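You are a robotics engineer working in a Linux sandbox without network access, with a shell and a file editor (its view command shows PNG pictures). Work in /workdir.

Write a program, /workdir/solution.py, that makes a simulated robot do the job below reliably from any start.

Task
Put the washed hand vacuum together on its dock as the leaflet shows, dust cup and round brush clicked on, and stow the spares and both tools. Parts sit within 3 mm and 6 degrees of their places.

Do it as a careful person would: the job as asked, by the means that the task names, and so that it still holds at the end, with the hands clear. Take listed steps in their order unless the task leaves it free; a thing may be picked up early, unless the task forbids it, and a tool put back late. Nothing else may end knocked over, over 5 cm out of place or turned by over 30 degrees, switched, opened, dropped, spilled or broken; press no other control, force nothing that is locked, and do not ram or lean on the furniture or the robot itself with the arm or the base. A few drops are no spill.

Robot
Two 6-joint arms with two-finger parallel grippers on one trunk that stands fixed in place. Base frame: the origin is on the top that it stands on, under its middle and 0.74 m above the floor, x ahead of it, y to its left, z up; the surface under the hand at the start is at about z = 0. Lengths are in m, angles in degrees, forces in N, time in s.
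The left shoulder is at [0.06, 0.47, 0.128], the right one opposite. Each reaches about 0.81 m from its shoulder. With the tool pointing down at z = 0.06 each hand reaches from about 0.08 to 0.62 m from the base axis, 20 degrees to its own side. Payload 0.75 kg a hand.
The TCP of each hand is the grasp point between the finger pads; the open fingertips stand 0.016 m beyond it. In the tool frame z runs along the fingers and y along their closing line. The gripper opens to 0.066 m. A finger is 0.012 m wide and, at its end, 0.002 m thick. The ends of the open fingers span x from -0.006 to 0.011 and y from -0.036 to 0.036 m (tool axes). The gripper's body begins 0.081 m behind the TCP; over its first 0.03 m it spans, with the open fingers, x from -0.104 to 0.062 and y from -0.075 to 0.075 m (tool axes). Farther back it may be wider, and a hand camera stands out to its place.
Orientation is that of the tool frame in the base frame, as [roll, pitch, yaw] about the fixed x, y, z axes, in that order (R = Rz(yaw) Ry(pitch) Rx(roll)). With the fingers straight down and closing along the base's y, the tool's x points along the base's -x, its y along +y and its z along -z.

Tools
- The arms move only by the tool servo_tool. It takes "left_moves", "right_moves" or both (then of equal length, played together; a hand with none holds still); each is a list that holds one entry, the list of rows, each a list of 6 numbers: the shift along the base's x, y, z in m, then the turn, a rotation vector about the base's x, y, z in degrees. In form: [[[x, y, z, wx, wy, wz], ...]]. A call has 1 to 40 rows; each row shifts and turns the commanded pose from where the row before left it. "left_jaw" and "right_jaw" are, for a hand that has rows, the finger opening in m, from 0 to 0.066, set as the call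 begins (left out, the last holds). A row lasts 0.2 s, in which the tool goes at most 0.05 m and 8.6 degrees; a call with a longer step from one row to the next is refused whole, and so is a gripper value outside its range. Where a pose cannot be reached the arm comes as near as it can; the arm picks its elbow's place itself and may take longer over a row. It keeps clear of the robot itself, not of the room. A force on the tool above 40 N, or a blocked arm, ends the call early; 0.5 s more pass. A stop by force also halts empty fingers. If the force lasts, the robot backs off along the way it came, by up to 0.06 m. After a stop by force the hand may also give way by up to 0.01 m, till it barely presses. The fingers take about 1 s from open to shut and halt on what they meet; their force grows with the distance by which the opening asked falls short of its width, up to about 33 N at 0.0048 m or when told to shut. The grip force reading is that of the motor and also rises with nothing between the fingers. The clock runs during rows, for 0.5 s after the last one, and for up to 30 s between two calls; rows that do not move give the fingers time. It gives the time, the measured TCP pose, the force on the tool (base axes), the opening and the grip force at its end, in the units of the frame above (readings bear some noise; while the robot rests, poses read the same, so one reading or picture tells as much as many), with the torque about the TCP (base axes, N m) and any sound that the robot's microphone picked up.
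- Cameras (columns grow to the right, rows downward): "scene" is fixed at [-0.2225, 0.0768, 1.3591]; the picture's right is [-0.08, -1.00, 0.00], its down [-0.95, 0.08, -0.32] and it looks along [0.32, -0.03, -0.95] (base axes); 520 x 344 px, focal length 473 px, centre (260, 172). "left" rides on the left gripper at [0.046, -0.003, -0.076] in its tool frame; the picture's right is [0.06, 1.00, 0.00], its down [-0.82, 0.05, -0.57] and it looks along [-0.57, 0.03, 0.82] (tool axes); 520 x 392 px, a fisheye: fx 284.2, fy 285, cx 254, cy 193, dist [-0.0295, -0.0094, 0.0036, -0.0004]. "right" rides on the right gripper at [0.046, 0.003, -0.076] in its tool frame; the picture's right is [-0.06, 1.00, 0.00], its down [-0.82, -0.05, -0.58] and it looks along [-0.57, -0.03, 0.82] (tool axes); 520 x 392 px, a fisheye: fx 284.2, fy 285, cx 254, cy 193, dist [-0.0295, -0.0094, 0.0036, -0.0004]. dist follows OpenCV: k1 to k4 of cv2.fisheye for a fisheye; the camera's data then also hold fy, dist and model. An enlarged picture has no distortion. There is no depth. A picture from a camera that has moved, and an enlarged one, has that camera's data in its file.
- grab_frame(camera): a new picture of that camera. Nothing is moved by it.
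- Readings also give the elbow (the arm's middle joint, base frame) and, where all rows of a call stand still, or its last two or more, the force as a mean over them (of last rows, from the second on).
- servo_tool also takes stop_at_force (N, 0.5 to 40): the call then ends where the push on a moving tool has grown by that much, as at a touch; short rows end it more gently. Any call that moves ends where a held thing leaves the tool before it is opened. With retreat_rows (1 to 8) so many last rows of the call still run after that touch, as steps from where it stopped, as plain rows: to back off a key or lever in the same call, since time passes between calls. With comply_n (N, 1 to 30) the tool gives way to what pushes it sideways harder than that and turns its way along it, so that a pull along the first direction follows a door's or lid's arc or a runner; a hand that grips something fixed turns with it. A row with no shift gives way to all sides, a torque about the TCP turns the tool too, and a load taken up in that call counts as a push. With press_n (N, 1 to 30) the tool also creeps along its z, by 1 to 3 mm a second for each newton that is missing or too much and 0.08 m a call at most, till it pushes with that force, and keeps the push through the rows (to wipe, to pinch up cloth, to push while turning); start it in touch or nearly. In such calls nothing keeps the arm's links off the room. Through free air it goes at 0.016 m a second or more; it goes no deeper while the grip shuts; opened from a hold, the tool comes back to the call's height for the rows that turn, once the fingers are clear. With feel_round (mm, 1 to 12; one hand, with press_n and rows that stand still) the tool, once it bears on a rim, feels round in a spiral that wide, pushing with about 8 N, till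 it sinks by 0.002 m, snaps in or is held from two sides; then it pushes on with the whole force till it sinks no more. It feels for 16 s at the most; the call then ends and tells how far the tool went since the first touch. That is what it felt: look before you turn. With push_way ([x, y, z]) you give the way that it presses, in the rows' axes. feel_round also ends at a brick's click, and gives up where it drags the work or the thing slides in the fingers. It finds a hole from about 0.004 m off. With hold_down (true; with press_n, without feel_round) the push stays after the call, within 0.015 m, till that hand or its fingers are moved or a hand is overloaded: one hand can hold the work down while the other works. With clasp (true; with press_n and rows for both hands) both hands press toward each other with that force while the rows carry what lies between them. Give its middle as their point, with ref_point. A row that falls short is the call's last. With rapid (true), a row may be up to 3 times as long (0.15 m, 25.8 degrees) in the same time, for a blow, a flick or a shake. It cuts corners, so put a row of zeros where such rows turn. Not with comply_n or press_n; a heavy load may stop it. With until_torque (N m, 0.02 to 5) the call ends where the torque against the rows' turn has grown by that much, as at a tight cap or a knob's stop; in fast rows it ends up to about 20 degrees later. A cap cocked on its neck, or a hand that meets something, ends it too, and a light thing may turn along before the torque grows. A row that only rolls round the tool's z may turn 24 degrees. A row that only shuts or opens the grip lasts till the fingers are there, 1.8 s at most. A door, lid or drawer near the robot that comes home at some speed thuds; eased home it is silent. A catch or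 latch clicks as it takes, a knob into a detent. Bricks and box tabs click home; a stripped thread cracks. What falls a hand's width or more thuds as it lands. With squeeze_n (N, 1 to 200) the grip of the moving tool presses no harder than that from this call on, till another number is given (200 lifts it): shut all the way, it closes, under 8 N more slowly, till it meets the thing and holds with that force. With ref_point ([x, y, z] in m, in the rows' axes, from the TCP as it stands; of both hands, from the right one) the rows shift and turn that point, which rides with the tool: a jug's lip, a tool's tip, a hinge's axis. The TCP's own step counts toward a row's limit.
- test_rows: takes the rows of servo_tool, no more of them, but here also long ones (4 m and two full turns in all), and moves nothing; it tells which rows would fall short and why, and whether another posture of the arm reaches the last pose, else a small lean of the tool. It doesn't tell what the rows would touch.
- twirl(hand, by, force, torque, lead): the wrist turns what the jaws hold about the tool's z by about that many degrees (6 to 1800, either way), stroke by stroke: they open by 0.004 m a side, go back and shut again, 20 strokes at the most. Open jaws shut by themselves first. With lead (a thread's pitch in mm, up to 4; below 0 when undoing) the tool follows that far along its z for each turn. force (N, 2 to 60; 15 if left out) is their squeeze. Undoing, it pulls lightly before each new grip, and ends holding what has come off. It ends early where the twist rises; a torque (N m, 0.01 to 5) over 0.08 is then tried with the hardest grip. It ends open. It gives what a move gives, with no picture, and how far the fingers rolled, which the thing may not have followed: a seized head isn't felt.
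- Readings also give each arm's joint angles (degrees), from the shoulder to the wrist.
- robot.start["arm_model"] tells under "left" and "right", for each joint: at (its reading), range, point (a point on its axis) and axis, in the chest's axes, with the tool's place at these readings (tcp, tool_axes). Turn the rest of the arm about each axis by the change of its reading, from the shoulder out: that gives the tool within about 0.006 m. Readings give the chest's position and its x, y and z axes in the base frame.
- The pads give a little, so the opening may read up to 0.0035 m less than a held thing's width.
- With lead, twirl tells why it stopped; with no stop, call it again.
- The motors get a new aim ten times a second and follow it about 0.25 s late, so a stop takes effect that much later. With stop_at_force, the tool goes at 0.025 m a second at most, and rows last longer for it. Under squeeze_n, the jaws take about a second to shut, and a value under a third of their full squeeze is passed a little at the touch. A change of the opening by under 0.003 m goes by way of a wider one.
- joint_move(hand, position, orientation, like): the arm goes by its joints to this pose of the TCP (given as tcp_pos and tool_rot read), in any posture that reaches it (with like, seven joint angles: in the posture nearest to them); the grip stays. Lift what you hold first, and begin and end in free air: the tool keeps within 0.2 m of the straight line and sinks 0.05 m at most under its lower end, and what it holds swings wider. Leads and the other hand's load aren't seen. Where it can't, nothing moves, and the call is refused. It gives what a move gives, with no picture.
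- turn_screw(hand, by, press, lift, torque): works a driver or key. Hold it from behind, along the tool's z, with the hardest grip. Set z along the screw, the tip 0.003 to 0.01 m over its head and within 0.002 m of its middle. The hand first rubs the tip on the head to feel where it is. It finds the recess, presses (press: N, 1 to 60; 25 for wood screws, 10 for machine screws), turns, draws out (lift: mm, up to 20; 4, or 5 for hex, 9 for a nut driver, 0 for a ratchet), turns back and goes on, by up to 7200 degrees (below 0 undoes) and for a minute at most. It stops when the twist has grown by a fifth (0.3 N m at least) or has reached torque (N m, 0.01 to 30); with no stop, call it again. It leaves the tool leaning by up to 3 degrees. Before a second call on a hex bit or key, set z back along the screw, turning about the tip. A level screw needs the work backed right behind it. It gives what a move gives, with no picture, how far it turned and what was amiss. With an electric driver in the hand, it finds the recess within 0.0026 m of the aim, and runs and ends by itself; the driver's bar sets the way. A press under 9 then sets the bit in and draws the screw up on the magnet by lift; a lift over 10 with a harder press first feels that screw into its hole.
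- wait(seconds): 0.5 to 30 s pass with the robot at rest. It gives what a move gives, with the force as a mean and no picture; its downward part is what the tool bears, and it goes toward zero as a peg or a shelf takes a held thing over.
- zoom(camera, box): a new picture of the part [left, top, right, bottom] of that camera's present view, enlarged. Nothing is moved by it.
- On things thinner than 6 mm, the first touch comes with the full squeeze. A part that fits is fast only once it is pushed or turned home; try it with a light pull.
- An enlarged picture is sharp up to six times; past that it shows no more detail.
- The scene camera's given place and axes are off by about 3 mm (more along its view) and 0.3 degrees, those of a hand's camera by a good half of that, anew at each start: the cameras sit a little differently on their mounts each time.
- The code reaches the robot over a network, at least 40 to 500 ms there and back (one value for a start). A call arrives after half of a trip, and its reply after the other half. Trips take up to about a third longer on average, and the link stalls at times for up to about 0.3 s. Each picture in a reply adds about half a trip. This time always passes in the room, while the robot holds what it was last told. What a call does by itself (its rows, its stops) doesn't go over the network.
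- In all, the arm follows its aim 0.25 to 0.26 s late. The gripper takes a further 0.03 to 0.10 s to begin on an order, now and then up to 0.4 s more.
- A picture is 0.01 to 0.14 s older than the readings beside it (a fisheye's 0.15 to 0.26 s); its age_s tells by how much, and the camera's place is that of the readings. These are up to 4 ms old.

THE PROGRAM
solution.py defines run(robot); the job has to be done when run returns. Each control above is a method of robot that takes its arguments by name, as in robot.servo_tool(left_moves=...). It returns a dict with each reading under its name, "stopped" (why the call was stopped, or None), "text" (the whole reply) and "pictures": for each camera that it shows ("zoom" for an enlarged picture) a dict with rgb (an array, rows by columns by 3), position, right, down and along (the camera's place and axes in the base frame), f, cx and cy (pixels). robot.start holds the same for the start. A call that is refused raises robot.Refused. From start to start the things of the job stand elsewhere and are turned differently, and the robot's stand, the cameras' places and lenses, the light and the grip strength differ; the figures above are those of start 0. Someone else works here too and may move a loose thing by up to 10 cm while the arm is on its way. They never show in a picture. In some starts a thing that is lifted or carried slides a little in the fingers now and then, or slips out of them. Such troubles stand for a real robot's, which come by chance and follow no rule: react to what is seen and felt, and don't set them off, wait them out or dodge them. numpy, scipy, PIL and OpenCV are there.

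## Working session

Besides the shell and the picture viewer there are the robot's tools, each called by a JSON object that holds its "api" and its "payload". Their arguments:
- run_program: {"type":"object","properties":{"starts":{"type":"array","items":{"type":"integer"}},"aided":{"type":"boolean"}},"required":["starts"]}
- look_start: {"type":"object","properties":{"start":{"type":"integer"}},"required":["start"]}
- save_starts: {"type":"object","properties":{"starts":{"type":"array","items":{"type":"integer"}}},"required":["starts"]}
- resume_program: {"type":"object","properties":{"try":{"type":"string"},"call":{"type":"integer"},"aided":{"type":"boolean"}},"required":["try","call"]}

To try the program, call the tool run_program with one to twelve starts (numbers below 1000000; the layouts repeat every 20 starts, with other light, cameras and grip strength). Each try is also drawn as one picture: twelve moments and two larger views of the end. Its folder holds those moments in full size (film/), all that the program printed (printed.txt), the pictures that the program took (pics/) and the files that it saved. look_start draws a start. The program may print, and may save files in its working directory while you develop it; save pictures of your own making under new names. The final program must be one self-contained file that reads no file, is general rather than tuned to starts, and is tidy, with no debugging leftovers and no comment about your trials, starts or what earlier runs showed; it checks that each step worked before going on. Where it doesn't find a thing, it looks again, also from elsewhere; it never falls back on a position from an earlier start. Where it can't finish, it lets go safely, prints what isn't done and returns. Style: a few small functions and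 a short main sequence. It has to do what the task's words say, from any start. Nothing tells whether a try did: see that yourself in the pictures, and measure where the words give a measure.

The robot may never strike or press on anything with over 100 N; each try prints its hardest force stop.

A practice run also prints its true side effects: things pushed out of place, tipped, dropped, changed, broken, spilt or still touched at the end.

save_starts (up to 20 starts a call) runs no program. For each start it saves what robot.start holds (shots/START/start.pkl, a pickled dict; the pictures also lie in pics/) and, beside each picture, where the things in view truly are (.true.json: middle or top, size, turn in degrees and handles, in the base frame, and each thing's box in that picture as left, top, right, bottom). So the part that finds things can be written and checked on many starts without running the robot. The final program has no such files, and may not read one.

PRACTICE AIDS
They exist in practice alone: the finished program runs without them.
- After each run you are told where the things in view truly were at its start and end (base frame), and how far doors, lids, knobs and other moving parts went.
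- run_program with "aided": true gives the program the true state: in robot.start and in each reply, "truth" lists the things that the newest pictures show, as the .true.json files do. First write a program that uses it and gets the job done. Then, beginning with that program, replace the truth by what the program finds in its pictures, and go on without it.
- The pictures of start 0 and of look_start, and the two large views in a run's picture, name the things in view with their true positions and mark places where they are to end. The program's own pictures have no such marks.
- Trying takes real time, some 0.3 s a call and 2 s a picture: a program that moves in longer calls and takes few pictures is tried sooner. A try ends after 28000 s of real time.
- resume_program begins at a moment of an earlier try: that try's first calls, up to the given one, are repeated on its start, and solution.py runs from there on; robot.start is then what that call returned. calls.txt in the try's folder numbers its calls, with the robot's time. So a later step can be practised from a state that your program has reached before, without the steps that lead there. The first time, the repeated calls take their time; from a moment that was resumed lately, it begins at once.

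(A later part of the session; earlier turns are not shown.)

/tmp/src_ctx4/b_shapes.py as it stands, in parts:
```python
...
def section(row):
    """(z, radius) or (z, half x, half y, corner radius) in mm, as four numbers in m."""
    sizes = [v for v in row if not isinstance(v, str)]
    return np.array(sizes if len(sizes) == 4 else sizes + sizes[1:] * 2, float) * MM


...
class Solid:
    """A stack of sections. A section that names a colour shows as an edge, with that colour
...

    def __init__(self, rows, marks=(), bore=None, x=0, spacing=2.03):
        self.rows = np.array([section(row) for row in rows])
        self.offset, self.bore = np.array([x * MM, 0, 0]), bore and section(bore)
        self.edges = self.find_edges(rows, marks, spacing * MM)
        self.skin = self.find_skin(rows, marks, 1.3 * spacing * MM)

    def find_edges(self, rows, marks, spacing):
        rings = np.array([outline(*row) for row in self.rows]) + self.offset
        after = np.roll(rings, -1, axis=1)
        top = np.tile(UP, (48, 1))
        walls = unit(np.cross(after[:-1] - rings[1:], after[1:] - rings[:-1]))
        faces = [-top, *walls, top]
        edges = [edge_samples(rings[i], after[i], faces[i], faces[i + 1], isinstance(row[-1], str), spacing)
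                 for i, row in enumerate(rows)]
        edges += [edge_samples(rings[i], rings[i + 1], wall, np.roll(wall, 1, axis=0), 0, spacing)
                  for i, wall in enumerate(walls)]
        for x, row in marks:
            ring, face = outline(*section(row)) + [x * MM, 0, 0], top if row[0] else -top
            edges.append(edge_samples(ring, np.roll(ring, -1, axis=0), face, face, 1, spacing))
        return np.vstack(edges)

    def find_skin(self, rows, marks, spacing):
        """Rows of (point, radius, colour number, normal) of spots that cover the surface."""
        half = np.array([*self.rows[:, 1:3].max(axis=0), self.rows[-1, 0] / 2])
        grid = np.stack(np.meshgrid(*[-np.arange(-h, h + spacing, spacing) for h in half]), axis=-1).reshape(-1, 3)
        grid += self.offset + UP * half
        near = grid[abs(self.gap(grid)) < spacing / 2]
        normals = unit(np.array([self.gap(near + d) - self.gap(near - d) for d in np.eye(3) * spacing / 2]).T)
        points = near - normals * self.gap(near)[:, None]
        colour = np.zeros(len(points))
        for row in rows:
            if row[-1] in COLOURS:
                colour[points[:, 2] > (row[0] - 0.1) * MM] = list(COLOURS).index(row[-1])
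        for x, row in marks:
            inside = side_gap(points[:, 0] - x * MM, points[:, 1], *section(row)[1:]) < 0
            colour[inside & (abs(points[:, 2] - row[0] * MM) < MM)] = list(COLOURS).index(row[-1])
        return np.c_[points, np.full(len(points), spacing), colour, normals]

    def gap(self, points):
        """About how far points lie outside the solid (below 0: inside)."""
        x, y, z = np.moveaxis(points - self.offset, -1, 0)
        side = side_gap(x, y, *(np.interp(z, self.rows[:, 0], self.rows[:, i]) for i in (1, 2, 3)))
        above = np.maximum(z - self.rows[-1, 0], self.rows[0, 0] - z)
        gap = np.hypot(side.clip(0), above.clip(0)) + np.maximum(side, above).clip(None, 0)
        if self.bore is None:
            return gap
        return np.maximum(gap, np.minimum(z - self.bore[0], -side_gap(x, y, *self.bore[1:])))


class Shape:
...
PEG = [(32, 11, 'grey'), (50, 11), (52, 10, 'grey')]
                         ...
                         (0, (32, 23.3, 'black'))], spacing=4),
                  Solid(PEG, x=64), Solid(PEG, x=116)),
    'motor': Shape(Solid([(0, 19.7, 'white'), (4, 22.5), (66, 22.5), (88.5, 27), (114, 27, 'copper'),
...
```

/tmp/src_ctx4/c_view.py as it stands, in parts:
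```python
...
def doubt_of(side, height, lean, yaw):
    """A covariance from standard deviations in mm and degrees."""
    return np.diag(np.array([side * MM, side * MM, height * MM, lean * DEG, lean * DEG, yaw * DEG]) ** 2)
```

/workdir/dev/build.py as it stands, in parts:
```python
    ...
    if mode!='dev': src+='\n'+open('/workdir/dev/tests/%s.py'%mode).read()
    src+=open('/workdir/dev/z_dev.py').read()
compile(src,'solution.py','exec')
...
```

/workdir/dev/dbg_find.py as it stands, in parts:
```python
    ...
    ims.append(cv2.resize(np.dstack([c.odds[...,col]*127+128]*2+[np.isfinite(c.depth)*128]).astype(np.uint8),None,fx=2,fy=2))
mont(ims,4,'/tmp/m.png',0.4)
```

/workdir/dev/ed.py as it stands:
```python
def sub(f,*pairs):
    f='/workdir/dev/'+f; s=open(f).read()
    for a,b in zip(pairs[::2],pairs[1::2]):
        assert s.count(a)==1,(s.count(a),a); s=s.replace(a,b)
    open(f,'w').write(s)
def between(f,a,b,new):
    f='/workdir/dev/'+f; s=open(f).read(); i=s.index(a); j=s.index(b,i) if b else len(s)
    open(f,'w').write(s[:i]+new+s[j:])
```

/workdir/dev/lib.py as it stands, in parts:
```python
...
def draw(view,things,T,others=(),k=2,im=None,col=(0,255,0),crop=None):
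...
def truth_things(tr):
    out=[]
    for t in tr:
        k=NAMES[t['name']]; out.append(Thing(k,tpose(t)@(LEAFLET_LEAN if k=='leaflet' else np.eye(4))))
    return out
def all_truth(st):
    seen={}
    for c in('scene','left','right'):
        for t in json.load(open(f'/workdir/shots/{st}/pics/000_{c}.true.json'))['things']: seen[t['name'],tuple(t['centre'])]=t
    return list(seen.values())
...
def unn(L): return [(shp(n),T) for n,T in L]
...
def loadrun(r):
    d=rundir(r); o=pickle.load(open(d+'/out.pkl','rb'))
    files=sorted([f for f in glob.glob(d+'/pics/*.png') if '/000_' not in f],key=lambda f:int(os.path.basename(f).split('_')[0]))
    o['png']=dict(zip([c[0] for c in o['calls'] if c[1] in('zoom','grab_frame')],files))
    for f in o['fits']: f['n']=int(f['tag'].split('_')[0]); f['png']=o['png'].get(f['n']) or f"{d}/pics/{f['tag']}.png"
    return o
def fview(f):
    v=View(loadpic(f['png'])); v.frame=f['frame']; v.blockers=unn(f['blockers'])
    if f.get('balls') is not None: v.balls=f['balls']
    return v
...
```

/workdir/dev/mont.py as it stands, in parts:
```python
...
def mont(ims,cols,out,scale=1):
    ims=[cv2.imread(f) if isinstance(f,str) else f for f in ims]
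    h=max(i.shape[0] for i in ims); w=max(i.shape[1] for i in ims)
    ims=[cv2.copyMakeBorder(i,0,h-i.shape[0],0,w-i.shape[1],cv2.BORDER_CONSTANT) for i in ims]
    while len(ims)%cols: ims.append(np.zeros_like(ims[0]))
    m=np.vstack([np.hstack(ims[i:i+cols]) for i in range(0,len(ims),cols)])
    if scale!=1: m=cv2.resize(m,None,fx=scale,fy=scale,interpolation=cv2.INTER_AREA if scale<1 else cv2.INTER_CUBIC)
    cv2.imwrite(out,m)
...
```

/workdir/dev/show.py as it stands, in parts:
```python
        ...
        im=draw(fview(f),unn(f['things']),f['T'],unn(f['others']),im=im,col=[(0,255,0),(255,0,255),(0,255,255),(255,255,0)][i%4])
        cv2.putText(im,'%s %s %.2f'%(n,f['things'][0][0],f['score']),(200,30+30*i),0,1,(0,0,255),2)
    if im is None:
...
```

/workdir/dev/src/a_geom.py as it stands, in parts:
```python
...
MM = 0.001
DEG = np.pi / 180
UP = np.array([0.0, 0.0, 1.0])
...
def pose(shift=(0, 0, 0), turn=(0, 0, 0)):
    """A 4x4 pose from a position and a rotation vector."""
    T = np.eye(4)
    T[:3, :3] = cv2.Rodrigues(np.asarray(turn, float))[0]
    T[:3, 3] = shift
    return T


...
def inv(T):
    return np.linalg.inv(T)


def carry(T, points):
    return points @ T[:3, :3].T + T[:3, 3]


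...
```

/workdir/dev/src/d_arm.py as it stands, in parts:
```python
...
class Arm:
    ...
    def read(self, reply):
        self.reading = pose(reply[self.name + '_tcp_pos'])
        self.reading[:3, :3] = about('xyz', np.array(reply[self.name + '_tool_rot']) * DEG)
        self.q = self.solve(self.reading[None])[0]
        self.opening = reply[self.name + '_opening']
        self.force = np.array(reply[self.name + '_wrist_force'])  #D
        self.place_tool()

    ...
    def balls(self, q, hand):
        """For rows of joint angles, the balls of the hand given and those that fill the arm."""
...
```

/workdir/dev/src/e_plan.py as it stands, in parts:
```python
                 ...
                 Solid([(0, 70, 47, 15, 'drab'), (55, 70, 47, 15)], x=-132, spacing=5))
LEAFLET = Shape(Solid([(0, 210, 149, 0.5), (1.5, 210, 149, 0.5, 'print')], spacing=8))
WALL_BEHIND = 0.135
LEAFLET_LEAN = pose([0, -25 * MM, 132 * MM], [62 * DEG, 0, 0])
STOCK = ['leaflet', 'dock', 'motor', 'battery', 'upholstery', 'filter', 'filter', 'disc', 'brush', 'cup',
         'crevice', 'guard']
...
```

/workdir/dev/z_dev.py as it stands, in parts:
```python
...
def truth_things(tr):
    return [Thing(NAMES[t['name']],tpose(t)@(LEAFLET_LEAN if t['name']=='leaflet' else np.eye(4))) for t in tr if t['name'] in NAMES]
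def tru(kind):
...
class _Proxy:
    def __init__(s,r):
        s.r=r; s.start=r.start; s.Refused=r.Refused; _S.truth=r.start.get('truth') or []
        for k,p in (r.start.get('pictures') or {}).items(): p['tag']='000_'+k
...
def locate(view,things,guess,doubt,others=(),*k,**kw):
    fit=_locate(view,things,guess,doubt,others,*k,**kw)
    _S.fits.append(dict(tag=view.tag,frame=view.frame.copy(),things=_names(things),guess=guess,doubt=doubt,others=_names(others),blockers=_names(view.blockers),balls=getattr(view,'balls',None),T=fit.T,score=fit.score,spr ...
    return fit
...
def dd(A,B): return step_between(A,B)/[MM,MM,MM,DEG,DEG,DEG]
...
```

```bash
cd /workdir/dev; export OPENBLAS_NUM_THREADS=1; cat > showbest.py <<'E'
from lib import *
# showbest.py cols scale run:start:call ...   (best fit of the picture, and the known things)
ims=[]; O={}
for spec in sys.argv[3:]:
    r,n=spec.rsplit(':',1); o=O[r]=O.get(r) or loadrun(r)
    F=[f for f in o['fits'] if f['n']==int(n)]
    if not F:
        im=cv2.resize(cv2.imread(o['png'][int(n)]),None,fx=2,fy=2); cv2.putText(im,spec,(100,30),0,1,(0,0,255),2); ims.append(im); continue
    f=max(F,key=lambda f:f['score']); v=fview(f); im=None
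    for s,T in unn(f['others']): im=draw(v,[(s,np.eye(4))],T,[],im=im,col=(255,0,255))
    im=draw(v,unn(f['things']),f['T'],unn(f['others']),im=im); cv2.putText(im,'%s %s %.2f'%(spec,f['things'][0][0],f['score']),(100,30),0,1,(0,0,255),2); ims.append(im)
mont(ims,int(sys.argv[1]),'/tmp/m.png',float(sys.argv[2]))
E
python3 showbest.py 3 0.5 18:21:342 18:21:467 18:21:452 18:6:381 18:6:31 18:3:339
```

```text
(no output)
```

View /tmp/m.png

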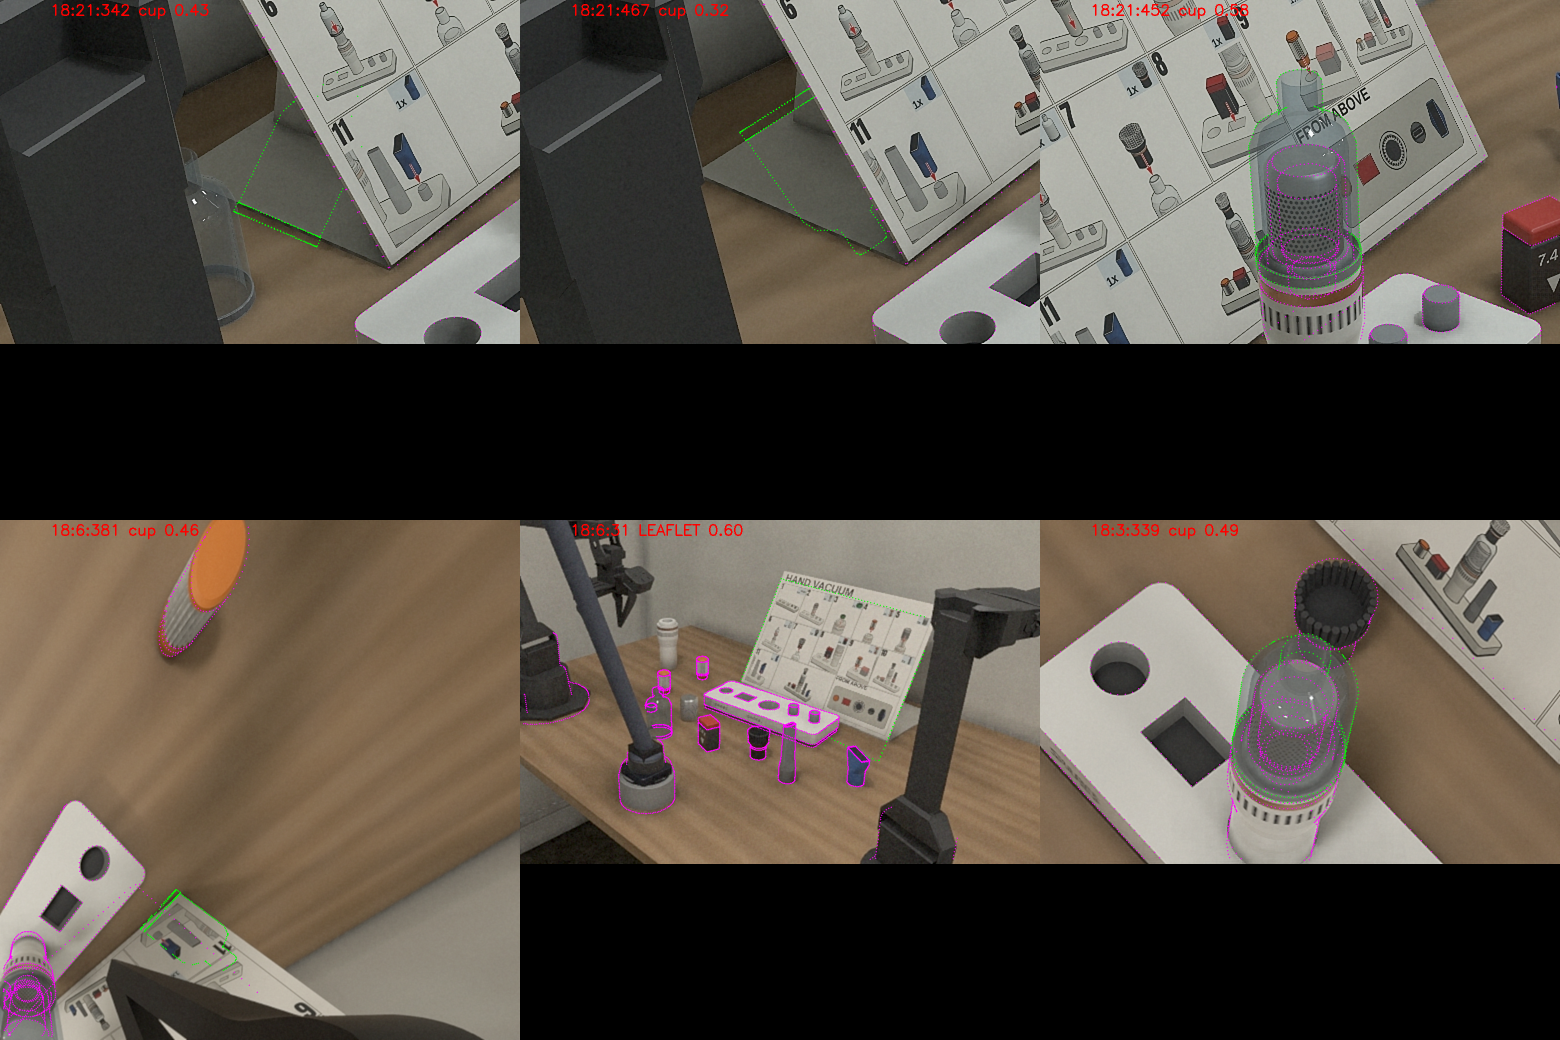

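```bash
cd /workdir/dev; for s in 0 9; do ./lg 18:$s 0 4400 "TROUBLE|=====|FIND.*(left|right|[1-9].._scene)|fetch|thud|STOPPED" | cut -c1-150; done
```

```text
16 ===== motor 0.00 left 0.05 10.00
77 ===== disc 0.45 left 0.03 10.00
131 ===== filter 0.26 left 0.03 10.00
203 ===== guard 1.84 right 0.04 30.00
264 ===== cup 1.22 left 0.02 20.00
332 ===== brush 2.56 right 0.04 40.00
397 ===== battery 13.11 left 0.04 60.00
432 ===== battery 5.13 left 0.03 40.00
490 ===== filter 0.86 left 0.03 10.00
534 TROUBLE the filter is not seen at its seat
563 ===== filter 0.26 left 0.03 20.00
566 TROUBLE the filter is not where it was
574 FIND filter 573_scene [1.27, 0.0, 0.0] [245.01 6.81 14.3] 89.9 178.6 filter xyz [242, 6, 15] yaw -63.0 tilt 90 foot -3
581 FIND filter 579_left [1.27, 0.0, 0.0] [245.51 6.78 14.7] 90.2 102.1 filter xyz [242, 6, 15] yaw -63.0 tilt 90 foot -3
581 fetch filter 4.12 1.71 left 0.0 0.0 60.0 30.23
620 ===== filter 0.25 left 0.03 20.00
676 ===== crevice 3.02 right 0.01 40.00
730 ===== upholstery 1.02 right 0.06 20.00
24 FIND cup 020_left [0.91] [10.96 252.7 52.4] 0.0 -1.1 cup xyz [6, 251, 53] yaw -29.0 tilt 0 foot 0
25 ===== motor 0.01 left 0.05 10.00
89 ===== disc 0.16 left 0.03 0.00
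103 STOPPED stopped in row 9 (left hand): the held thing left the tool; the commanded pose is now the measured one
103 SOUND heard thud
103 TROUBLE the disc slipped out of the fingers
117 FIND disc 116_scene [1.21, 0.0, 0.0] [169.18 163. 6.15] 0.0 -0.5 disc xyz [166, 162, 6] yaw -39.0 tilt 180 foot 0
122 FIND disc 121_left [1.23, 0.0, 0.0] [169.14 163.03 6.1] 0.0 -0.1 disc xyz [166, 162, 6] yaw -39.0 tilt 180 foot 0
136 ===== disc 1.35 left 0.03 0.00
202 ===== filter 0.26 left 0.03 10.00
259 ===== guard 0.60 left 0.04 10.00
341 ===== cup 0.39 left 0.02 20.00
419 ===== brush 1.36 right 0.04 30.00
469 ===== battery 4.27 right 0.03 40.00
484 STOPPED stopped in row 7 (right hand): the held thing left the tool; the commanded pose is now the measured one
484 TROUBLE the battery slipped out of the fingers
495 FIND battery 492_scene [0.61, 0.0, 0.0, 0.99] [148.92 134.2 32.1] 57.1 17.2 battery xyz [146, 133, 33] yaw 15.0 tilt 57 foot -1
500 FIND battery 498_left [0.55, 0.0, 0.0, 1.14] [149.06 132.2 31.1] 55.9 13.6 battery xyz [146, 133, 33] yaw 15.0 tilt 57 foot -1
500 fetch battery 5.87 1.20 left 0.0 0.0 60.0 4.12
540 FIND battery 539_scene [1.11, 0.0, 0.0] [349.58 229.41 31.] 0.0 101.8 battery xyz [345, 230, 31] yaw -78.0 tilt 0 foot 0
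545 FIND battery 544_left [0.91, 0.0, 0.0] [348.96 228.63 30.9] 0.0 101.9 battery xyz [345, 230, 31] yaw -78.0 tilt 0 foot 0
554 ===== battery 16.63 left 0.04 60.00
594 ===== battery 5.07 right 0.03 40.00
656 ===== filter 5.76 left 0.03 20.00
699 FIND filter 697_scene [1.06, 0.0, 0.04] [165.54 -129.8 27.5] 0.0 0.8 filter xyz [164, -130, 28] yaw -88.0 tilt 0 foot 0
706 FIND filter 704_right [1.02, 0.0, 0.25] [165.37 -129.9 27.4] 0.0 -1.8 filter xyz [164, -130, 28] yaw -88.0 tilt 0 foot 0
715 ===== filter 0.60 right 0.03 10.00
741 TROUBLE the filter is not seen at its seat
772 ===== filter 0.60 right 0.03 10.00
775 TROUBLE the filter is not where it was
784 FIND filter 782_scene [1.26, 0.0, 0.03] [148.62 -102.6 14.8] 90.0 174.9 filter xyz [147, -103, 15] yaw -8.0 tilt 90 foot -6
791 FIND filter 789_right [1.2, 0.0, 0.41] [148.64 -102.3 14.1] 89.7 101.2 filter xyz [147, -103, 15] yaw -8.0 tilt 90 foot -6
791 fetch filter 11.68 5.95 right 0.0 0.0 70.0 19.79
833 ===== filter 0.60 right 0.03 10.00
856 TROUBLE the filter is not seen at its seat
880 ===== filter 0.60 right 0.03 10.00
883 TROUBLE the filter is not where it was
892 FIND filter 890_scene [1.3, 0.0, 0.04] [134.48 -115.6 14.6] 89.9 -162.2 filter xyz [132, -116, 15] yaw -158.0 tilt 90 foot -6
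899 FIND filter 897_right [1.21, 0.0, 0.34] [134.73 -115.3 13.9] 89.8 -172.8 filter xyz [132, -116, 15] yaw -158.0 tilt 90 foot -6
899 fetch filter 7.00 1.27 right 0.0 0.0 70.0 19.90
936 ===== filter 0.60 right 0.03 20.00
995 ===== crevice 3.34 left 0.01 40.00
1057 ===== upholstery 0.72 left 0.06 20.00
```

```bash
cd /workdir/dev; ./lg 18:0 503 556 | cut -c1-130; python3 showbest.py 3 0.5 18:9:122 18:9:12 18:9:117 18:9:99 18:9:146 18:0:534
```

```text
503 grip 0.74 107 [0.69 -0.4 0.0 -0.2 0.1 0.0]
503 lifted 26.50 [-0.23 0.0 0.9 0.3 0.1 -0.2] filter xyz [192, 304, 66] yaw 110.0 tilt 0 foot 38
505 sight left dock 0.83 174 [-1.64 0.2 -0.4 -0.0 0.5 -0.4]
505 viewpoint (-15, 0, 0.04, 15) 0.89 0.89
507 sight right dock 0.69 643 [1.84 0.6 1.5 0.3 -0.4 0.7]
508 grip 0.71 109 [-0.43 0.3 0.1 0.0 0.1 -0.1]
508 sight left dock 0.85 144 [-0.05 -0.0 0.0 0.0 -0.1 -0.]
509 sight right dock 0.82 113 [-0.34 0.1 -0. -0.1 0.0 -0.2]
509 watch 0.72 132 [0.57 0.2 -0.1 -0.0 0.4 0.3] ray [0.5 0.7 -0.3]
512 grip 0.68 108 [0.11 -0.0 -0.2 0.1 0.0 -0.2]
512 sight left dock 0.90 131 [0.31 0.0 -0.6 0.1 -0.0 0.1]
513 sight right dock 0.79 89 [-0.18 0.0 0.1 -0.0 -0.0 -0.1]
513 watch 0.74 135 [0.19 0. -0.3 -0. 0.1 -1.3] ray [0.5 0.7 -0.4]
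513 over [0.54 0.07 33.0 -0.3 0.1 -0.9] filter xyz [307, 171, 68] yaw 128.0 tilt 0 foot 41
515 lined [0.03 0.45 25.5 0.2 -0.0 0.0]
516 down 21.53 [-0.19 -0.8 21.4 -0.0 0.0 0.0] [0.7 -1.6 4.2]
517 down 20.00 [-0.29 -0.5 20.4 0.0 0.1 -0.0] [-0.1 -0.9 3.1]
518 grip 0.58 95 [-1.85 1.1 0.8 0.9 1.4 0.4]
518 sight left dock 0.89 119 [-1.09 -0.3 -0.3 0.0 0.0 -0.5]
519 sight right dock 0.77 85 [-0.06 -0.0 -0.0 -0.0 -0.0 -0.0]
519 watch 0.69 106 [2.25 -1.0 -0.8 -0.1 -1.8 0.9] ray [0.5 0.7 -0.4]
519 over [-0.24 -0.32 20.2 0.5 0.4 1.4] filter xyz [307, 170, 55] yaw 129.0 tilt 0 foot 28
521 grip 0.59 96 [-0.65 -0.5 -0.1 -0.5 0.4 0.4]
521 sight left dock 0.88 110 [3.03 -0.6 0.8 -0.5 -0.4 0.5]
522 sight right dock 0.77 84 [-0. 0.04 0.0 -0.0 -0. -0.0]
522 watch 0.65 103 [2.38 -0.9 -0.1 0. -1.5 0.2] ray [0.5 0.7 -0.4]
522 over [-0.48 -0.64 18.1 -0.0 0.0 0.3] filter xyz [307, 170, 53] yaw 127.0 tilt 1 foot 26
526 lined [-0.23 -0.29 13.9 -0.0 0.0 0.0]
527 down 9.98 [1.19 -0.1 11.4 -0.0 -0.2 0.1] [-0.5 -0.7 8.5]
528 down 7.49 [1.25 -0.3 11.3 -0.1 -0.2 -0.0] [0.5 0.7 14.9]
529 grip 0.71 75 [4.07 -1.3 -0.9 -0.9 -3.1 -0.3]
529 sight left dock 0.86 115 [2.6 -0.63 0.6 -0.3 -0.7 0.2]
530 sight right dock 0.79 76 [0.06 0.0 -0.1 -0.0 -0.0 -0.0]
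530 watch 0.58 81 [-1.01 1.0 1.2 1.5 0.9 -0.4] ray [0.5 0.7 -0.4]
530 in? [2.36 -0.36 12.1 -0.0 -2.0 -0.9] [0.5 0.7 14.9] filter xyz [308, 170, 47] yaw 127.0 tilt 1 foot 19
532 slid? 0.54 0.65 88 [23.1 -10.9 11.5 -13.2 -28.1 -0.4]
532 grip 0.65 88 [23.1 -10.9 11.55 -13.2 -28.1 -0.4]
532 sight left dock 0.84 124 [-1.37 0.6 -0.5 0.7 0.0 -0.2]
533 sight right dock 0.71 82 [-0.02 -0.4 0.3 0.1 0.0 0.1]
533 watch 0.14 87 [-0.37 -0.9 -2.0 0.0 -1.0 0.3] ray [0.6 0.6 -0.3]
534 sight right dock 0.70 82 [0.04 -0.0 -0. -0. 0.0 0.0]
534 watch 0.15 103 [-8.29 -0.7 -2.4 -1.2 -0.3 -0.4] ray [0.6 0.6 -0.3]
534 TROUBLE the filter is not seen at its seat
539 appraise leaflet 0.70 197 0.79 [562.8 42.7 132.5] 61.7 -179.81
539 check leaflet False 1.02 1.02 0.9 [0.0 0. 0.0 -0. 0.0 -0.] 
540 appraise dock 0.85 593 0.94 [350.6 57.2 26.0] 0.2 157.90
540 check dock False 1.23 1.23 0.8 [0.0 -0.0 0.0 -0.0 -0.0 -0.0] dock xyz [348, 55, 26] yaw -70.0 tilt 0 foot 0
541 appraise upholstery 0.88 226 0.97 [467.1 -206.6 30.0] 0.0 -137.50
541 check upholstery False 1.27 1.26 1.0 [0. -0. 0. -0. -0. 0.] upholstery xyz [463, -209, 30] yaw -88.0 tilt 0 foot 0
542 appraise crevice 0.77 193 0.97 [311.6 -171.4 57.5] 0.0 -27.33
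542 check crevice False 1.16 1.16 1.0 [-0. 0.0 0. 0. 0. -0.0] crevice xyz [308, -173, 58] yaw 11.0 tilt 0 foot 0
543 appraise battery 0.59 103 0.66 [328.2 119.7 38.9] 0.2 155.89
543 check battery True 0.85 0.85 0.8 [-0.0 0.4 -0.0 -0. 0. -1.1] battery xyz [326, 118, 39] yaw -71.0 tilt 0 foot 8
544 appraise brush 0.55 134 0.64 [351.4 57.3 246.0] 0.2 157.62
544 check brush True 0.81 0.81 1.0 [1.5 -0.1 -0. -0. -0. -0.1] brush xyz [348, 55, 247] yaw 120.0 tilt 0 foot 219
547 slid? 0.41 0.67 80 [-6.8 -2.7 3.1 -7.3 14.3 0.4]
547 grip 0.67 80 [-6.85 -2.7 3.1 -7.3 14.3 0.4]
547 sight left dock 0.85 314 [-0.54 0.3 -0.8 0.3 0.3 -0.3]
549 down 15.33 [-0.47 -0.4 17.8 0.1 -0.0 0.1] [0.2 -4.1 2.4]
550 down 13.83 [-0.31 -0.8 17.3 -0.0 -0.1 0.2] [0.2 -2. 1.4]
551 down 12.83 [-0.15 0.9 12.8 0.2 -0.1 0.1] [-0.6 -2.6 3.1]
552 down 8.87 [-0.55 1.0 9.1 0.1 -0.0 0.1] [-0.8 -2.8 3.]
553 down 5.13 [-0.35 0.9 5.1 0.1 -0.0 0.1] [0.4 -1.3 2.8]
554 down 1.13 [-0.35 1.1 1.6 0.1 -0.0 0.1] [0.3 -2.6 3.]
555 down -2.37 [-0.22 0.6 -1.6 0.0 0.0 0.0] [-0.2 -2.5 3.]
556 down -5.60 [0.03 0.9 -3.3 0.1 -0.2 0.1] [-0.8 -0.5 5.2]Traceback (most recent call last):
  File "/workdir/dev/showbest.py", line 8, in <module>
    im=cv2.resize(cv2.imread(o['png'][int(n)]),None,fx=2,fy=2); cv2.putText(im,spec,(100,30),0,1,(0,0,255),2); ims.append(im); continue
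                             ~~~~~~~~^^^^^^^^
KeyError: 146
```

View /tmp/m.png

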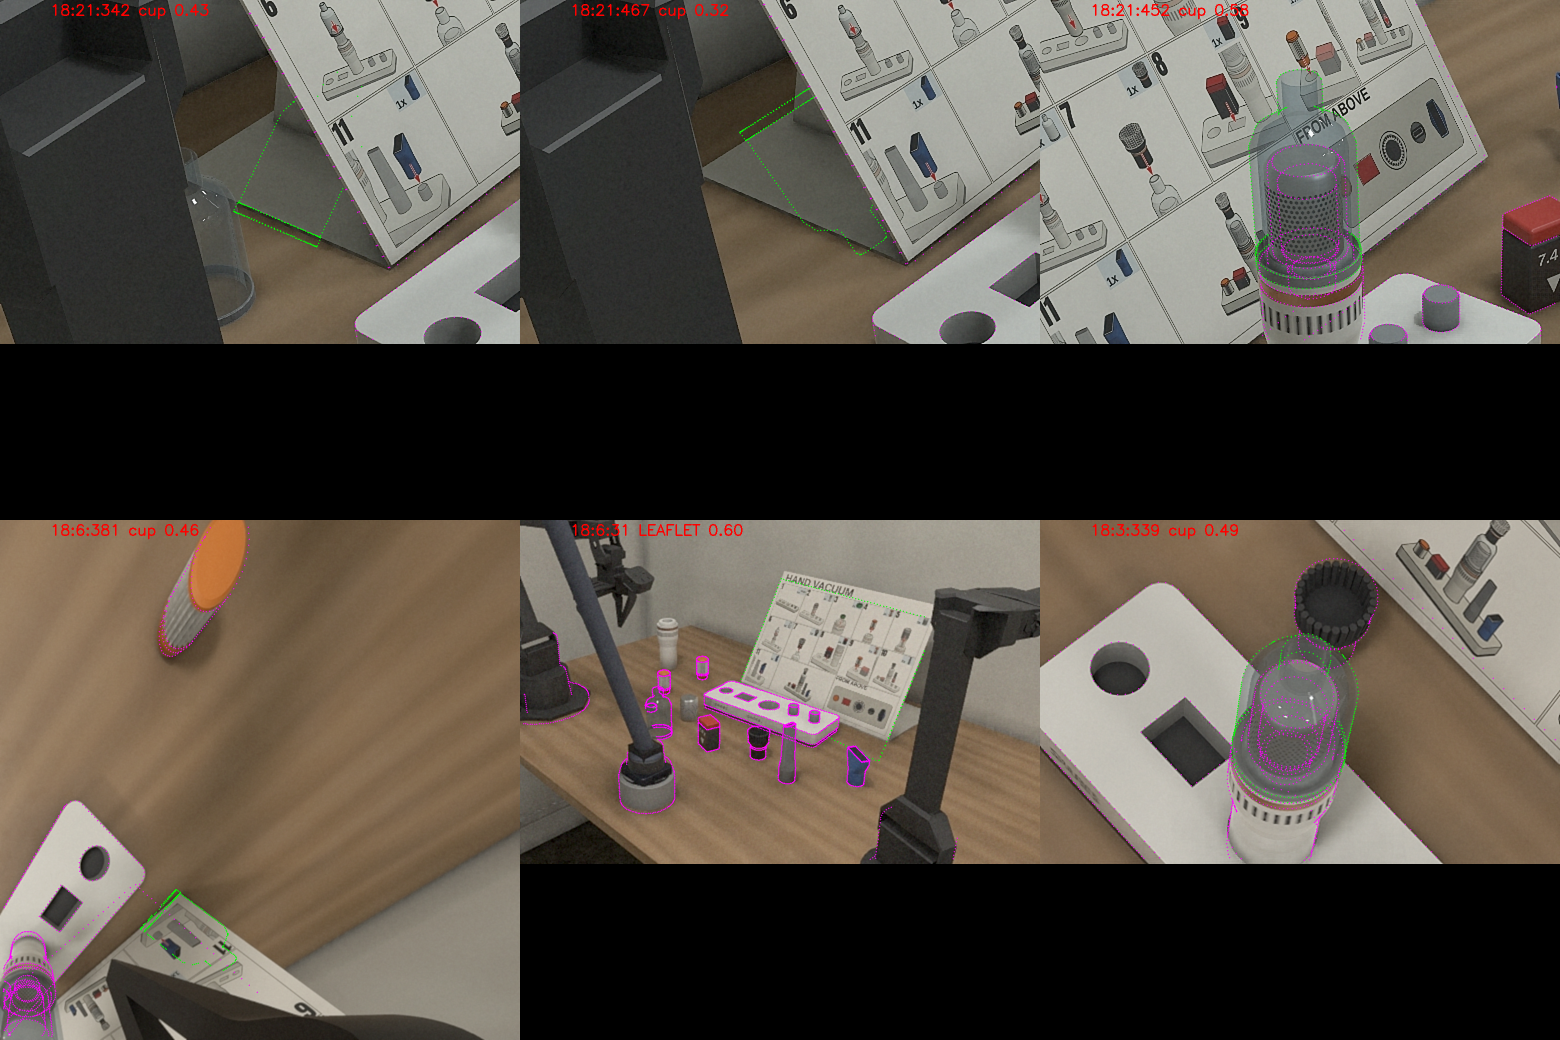

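```bash
cd /workdir/dev; python3 - <<'E'
from lib import *
o=loadrun('18:9'); ims=[]
for n in (12,117)+tuple(f['n'] for f in o['fits'] if f['things'][0][0]=='disc' and 'zoom' in f['tag'] and (90<f['n']<101 or 140<f['n']<152))[::2]:
    im=cv2.imread(o['png'][n])[:344]; cv2.putText(im,str(n),(10,30),0,1,(0,0,255),2); ims.append(im)
cv2.imwrite('/tmp/m.png',np.hstack(ims))
E
```

```text
(no output)
```

View /tmp/m.png

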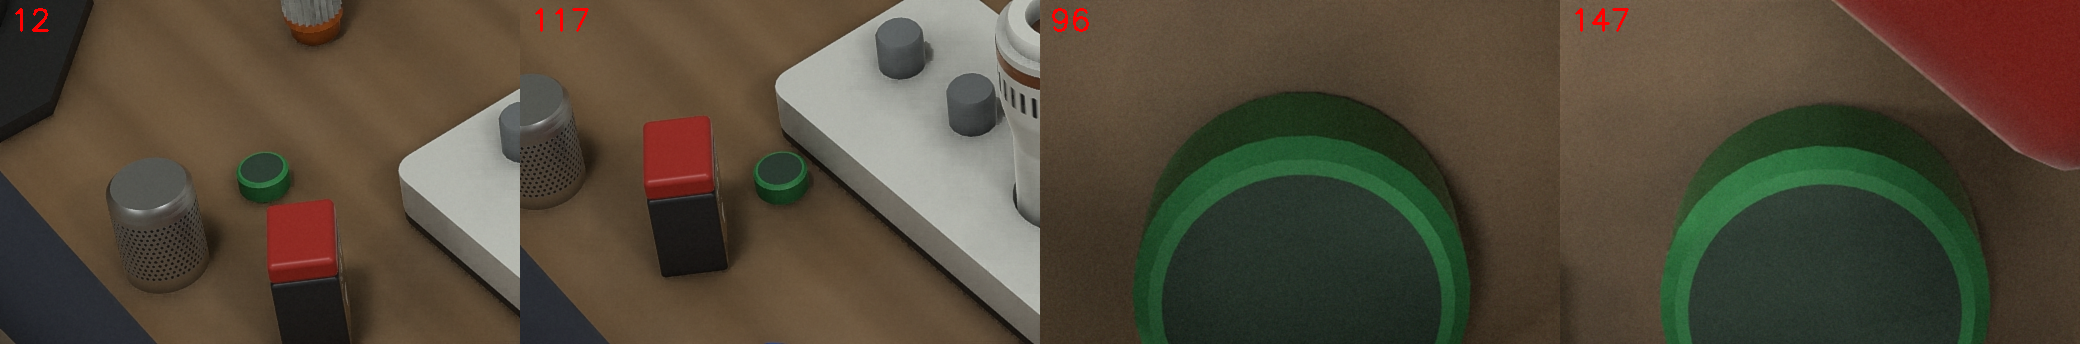

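```bash
cd /workdir/dev; python3 - <<'E'
from ed import *
sub('src/b_shapes.py',
'''    def __init__(self, rows, marks=(), bore=None, x=0, spacing=2.03):
        self.rows = np.array([section(row) for row in rows])
        self.offset, self.bore = np.array([x * MM, 0, 0]), bore and section(bore)
        self.edges = self.find_edges(rows, marks, spacing * MM)
        self.skin = self.find_skin(rows, marks, 1.3 * spacing * MM)
''','''    def __init__(self, rows, marks=(), bore=None, spacing=2.03):
        self.rows = np.array([section(row) for row in rows])
        self.inward, self.bore = None, bore and section(bore)
        self.edges = self.find_edges(rows, marks, spacing * MM)
        self.skin = self.find_skin(rows, marks, 1.3 * spacing * MM)

    def at(self, shift, turn=(0, 0, 0)):
        """Shift and turn the solid within its shape, in mm and degrees."""
        T = pose(np.array(shift) * MM, np.array(turn) * DEG)
        self.inward, turning = inv(T), T[:3, :3].T
        self.edges[:, :3], self.skin[:, :3] = carry(T, self.edges[:, :3]), carry(T, self.skin[:, :3])
        self.edges[:, 3:12] = self.edges[:, 3:12] @ np.kron(np.eye(3), turning)
        self.skin[:, 5:] = self.skin[:, 5:] @ turning
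        return self
''',
"for row in self.rows]) + self.offset","for row in self.rows])",
"grid += self.offset + UP * half","grid += UP * half",
"np.moveaxis(points - self.offset, -1, 0)","np.moveaxis(points if self.inward is None else carry(self.inward, points), -1, 0)",
"Solid(PEG, x=64), Solid(PEG, x=116))","Solid(PEG).at([64, 0, 0]), Solid(PEG).at([116, 0, 0]))")
sub('src/e_plan.py',
"""LEAFLET = Shape(Solid([(0, 210, 149, 0.5), (1.5, 210, 149, 0.5, 'print')], spacing=8))
WALL_BEHIND = 0.135
LEAFLET_LEAN = pose([0, -25 * MM, 132 * MM], [62 * DEG, 0, 0])
""","""LEAFLET = Shape(Solid([(0, 210, 149, 0.5, 'print'), (1.5, 210, 149, 0.5)], spacing=8).at([0, -25, 132], [62, 0, 0]),
                Solid([(0, 210, 94, 0.5, 'print'), (1.5, 210, 94, 0.5)], spacing=8))
WALL_BEHIND = 0.11
""")
for f in('lib.py','z_dev.py'):
    s=open(f).read(); s=s.replace("@(LEAFLET_LEAN if k=='leaflet' else np.eye(4))","").replace("@(LEAFLET_LEAN if t['name']=='leaflet' else np.eye(4))",""); open(f,'w').write(s)
E
export OPENBLAS_NUM_THREADS=1; python3 - <<'E'
from lib import *
LEAN=pose([0, -25 * MM, 132 * MM], [62 * DEG, 0, 0]); ims=[]
for r,ns in(('18:21',(8,342)),('18:6',(31,)),('18:9',(5,))):
    o=loadrun(r); tr=[t for t in truth_things(all_truth(r[3:])) if t.kind=='leaflet'][0]; T=None
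    for n in ns:
        f=[f for f in o['fits'] if f['n']==n][0]; v=fview(f)
        if T is None: fit=locate(v,[(LEAFLET,np.eye(4))],tr.T,doubt_of(8,3,0.3,2)); T=fit.T; print(fit.score,dd(tr.T,T).round(1))
        v.balls=v.balls[:0]; ims.append(draw(v,[(LEAFLET,np.eye(4))],T))
mont(ims,2,'/tmp/m.png',0.75)
E
```

```text
Traceback (most recent call last):
  File "<stdin>", line 1, in <module>
  File "/workdir/dev/lib.py", line 4, in <module>
    exec(compile(open(_f).read(),_f,'exec'),globals())
    ~~~~^^^^^^^^^^^^^^^^^^^^^^^^^^^^^^^^^^^^^^^^^^^^^^
  File "/workdir/dev/src/e_plan.py", line 9, in <module>
    Solid([(0, 70, 47, 15, 'drab'), (55, 70, 47, 15)], x=-132, spacing=5))
    ~~~~~^^^^^^^^^^^^^^^^^^^^^^^^^^^^^^^^^^^^^^^^^^^^^^^^^^^^^^^^^^^^^^^^
TypeError: Solid.__init__() got an unexpected keyword argument 'x'
```

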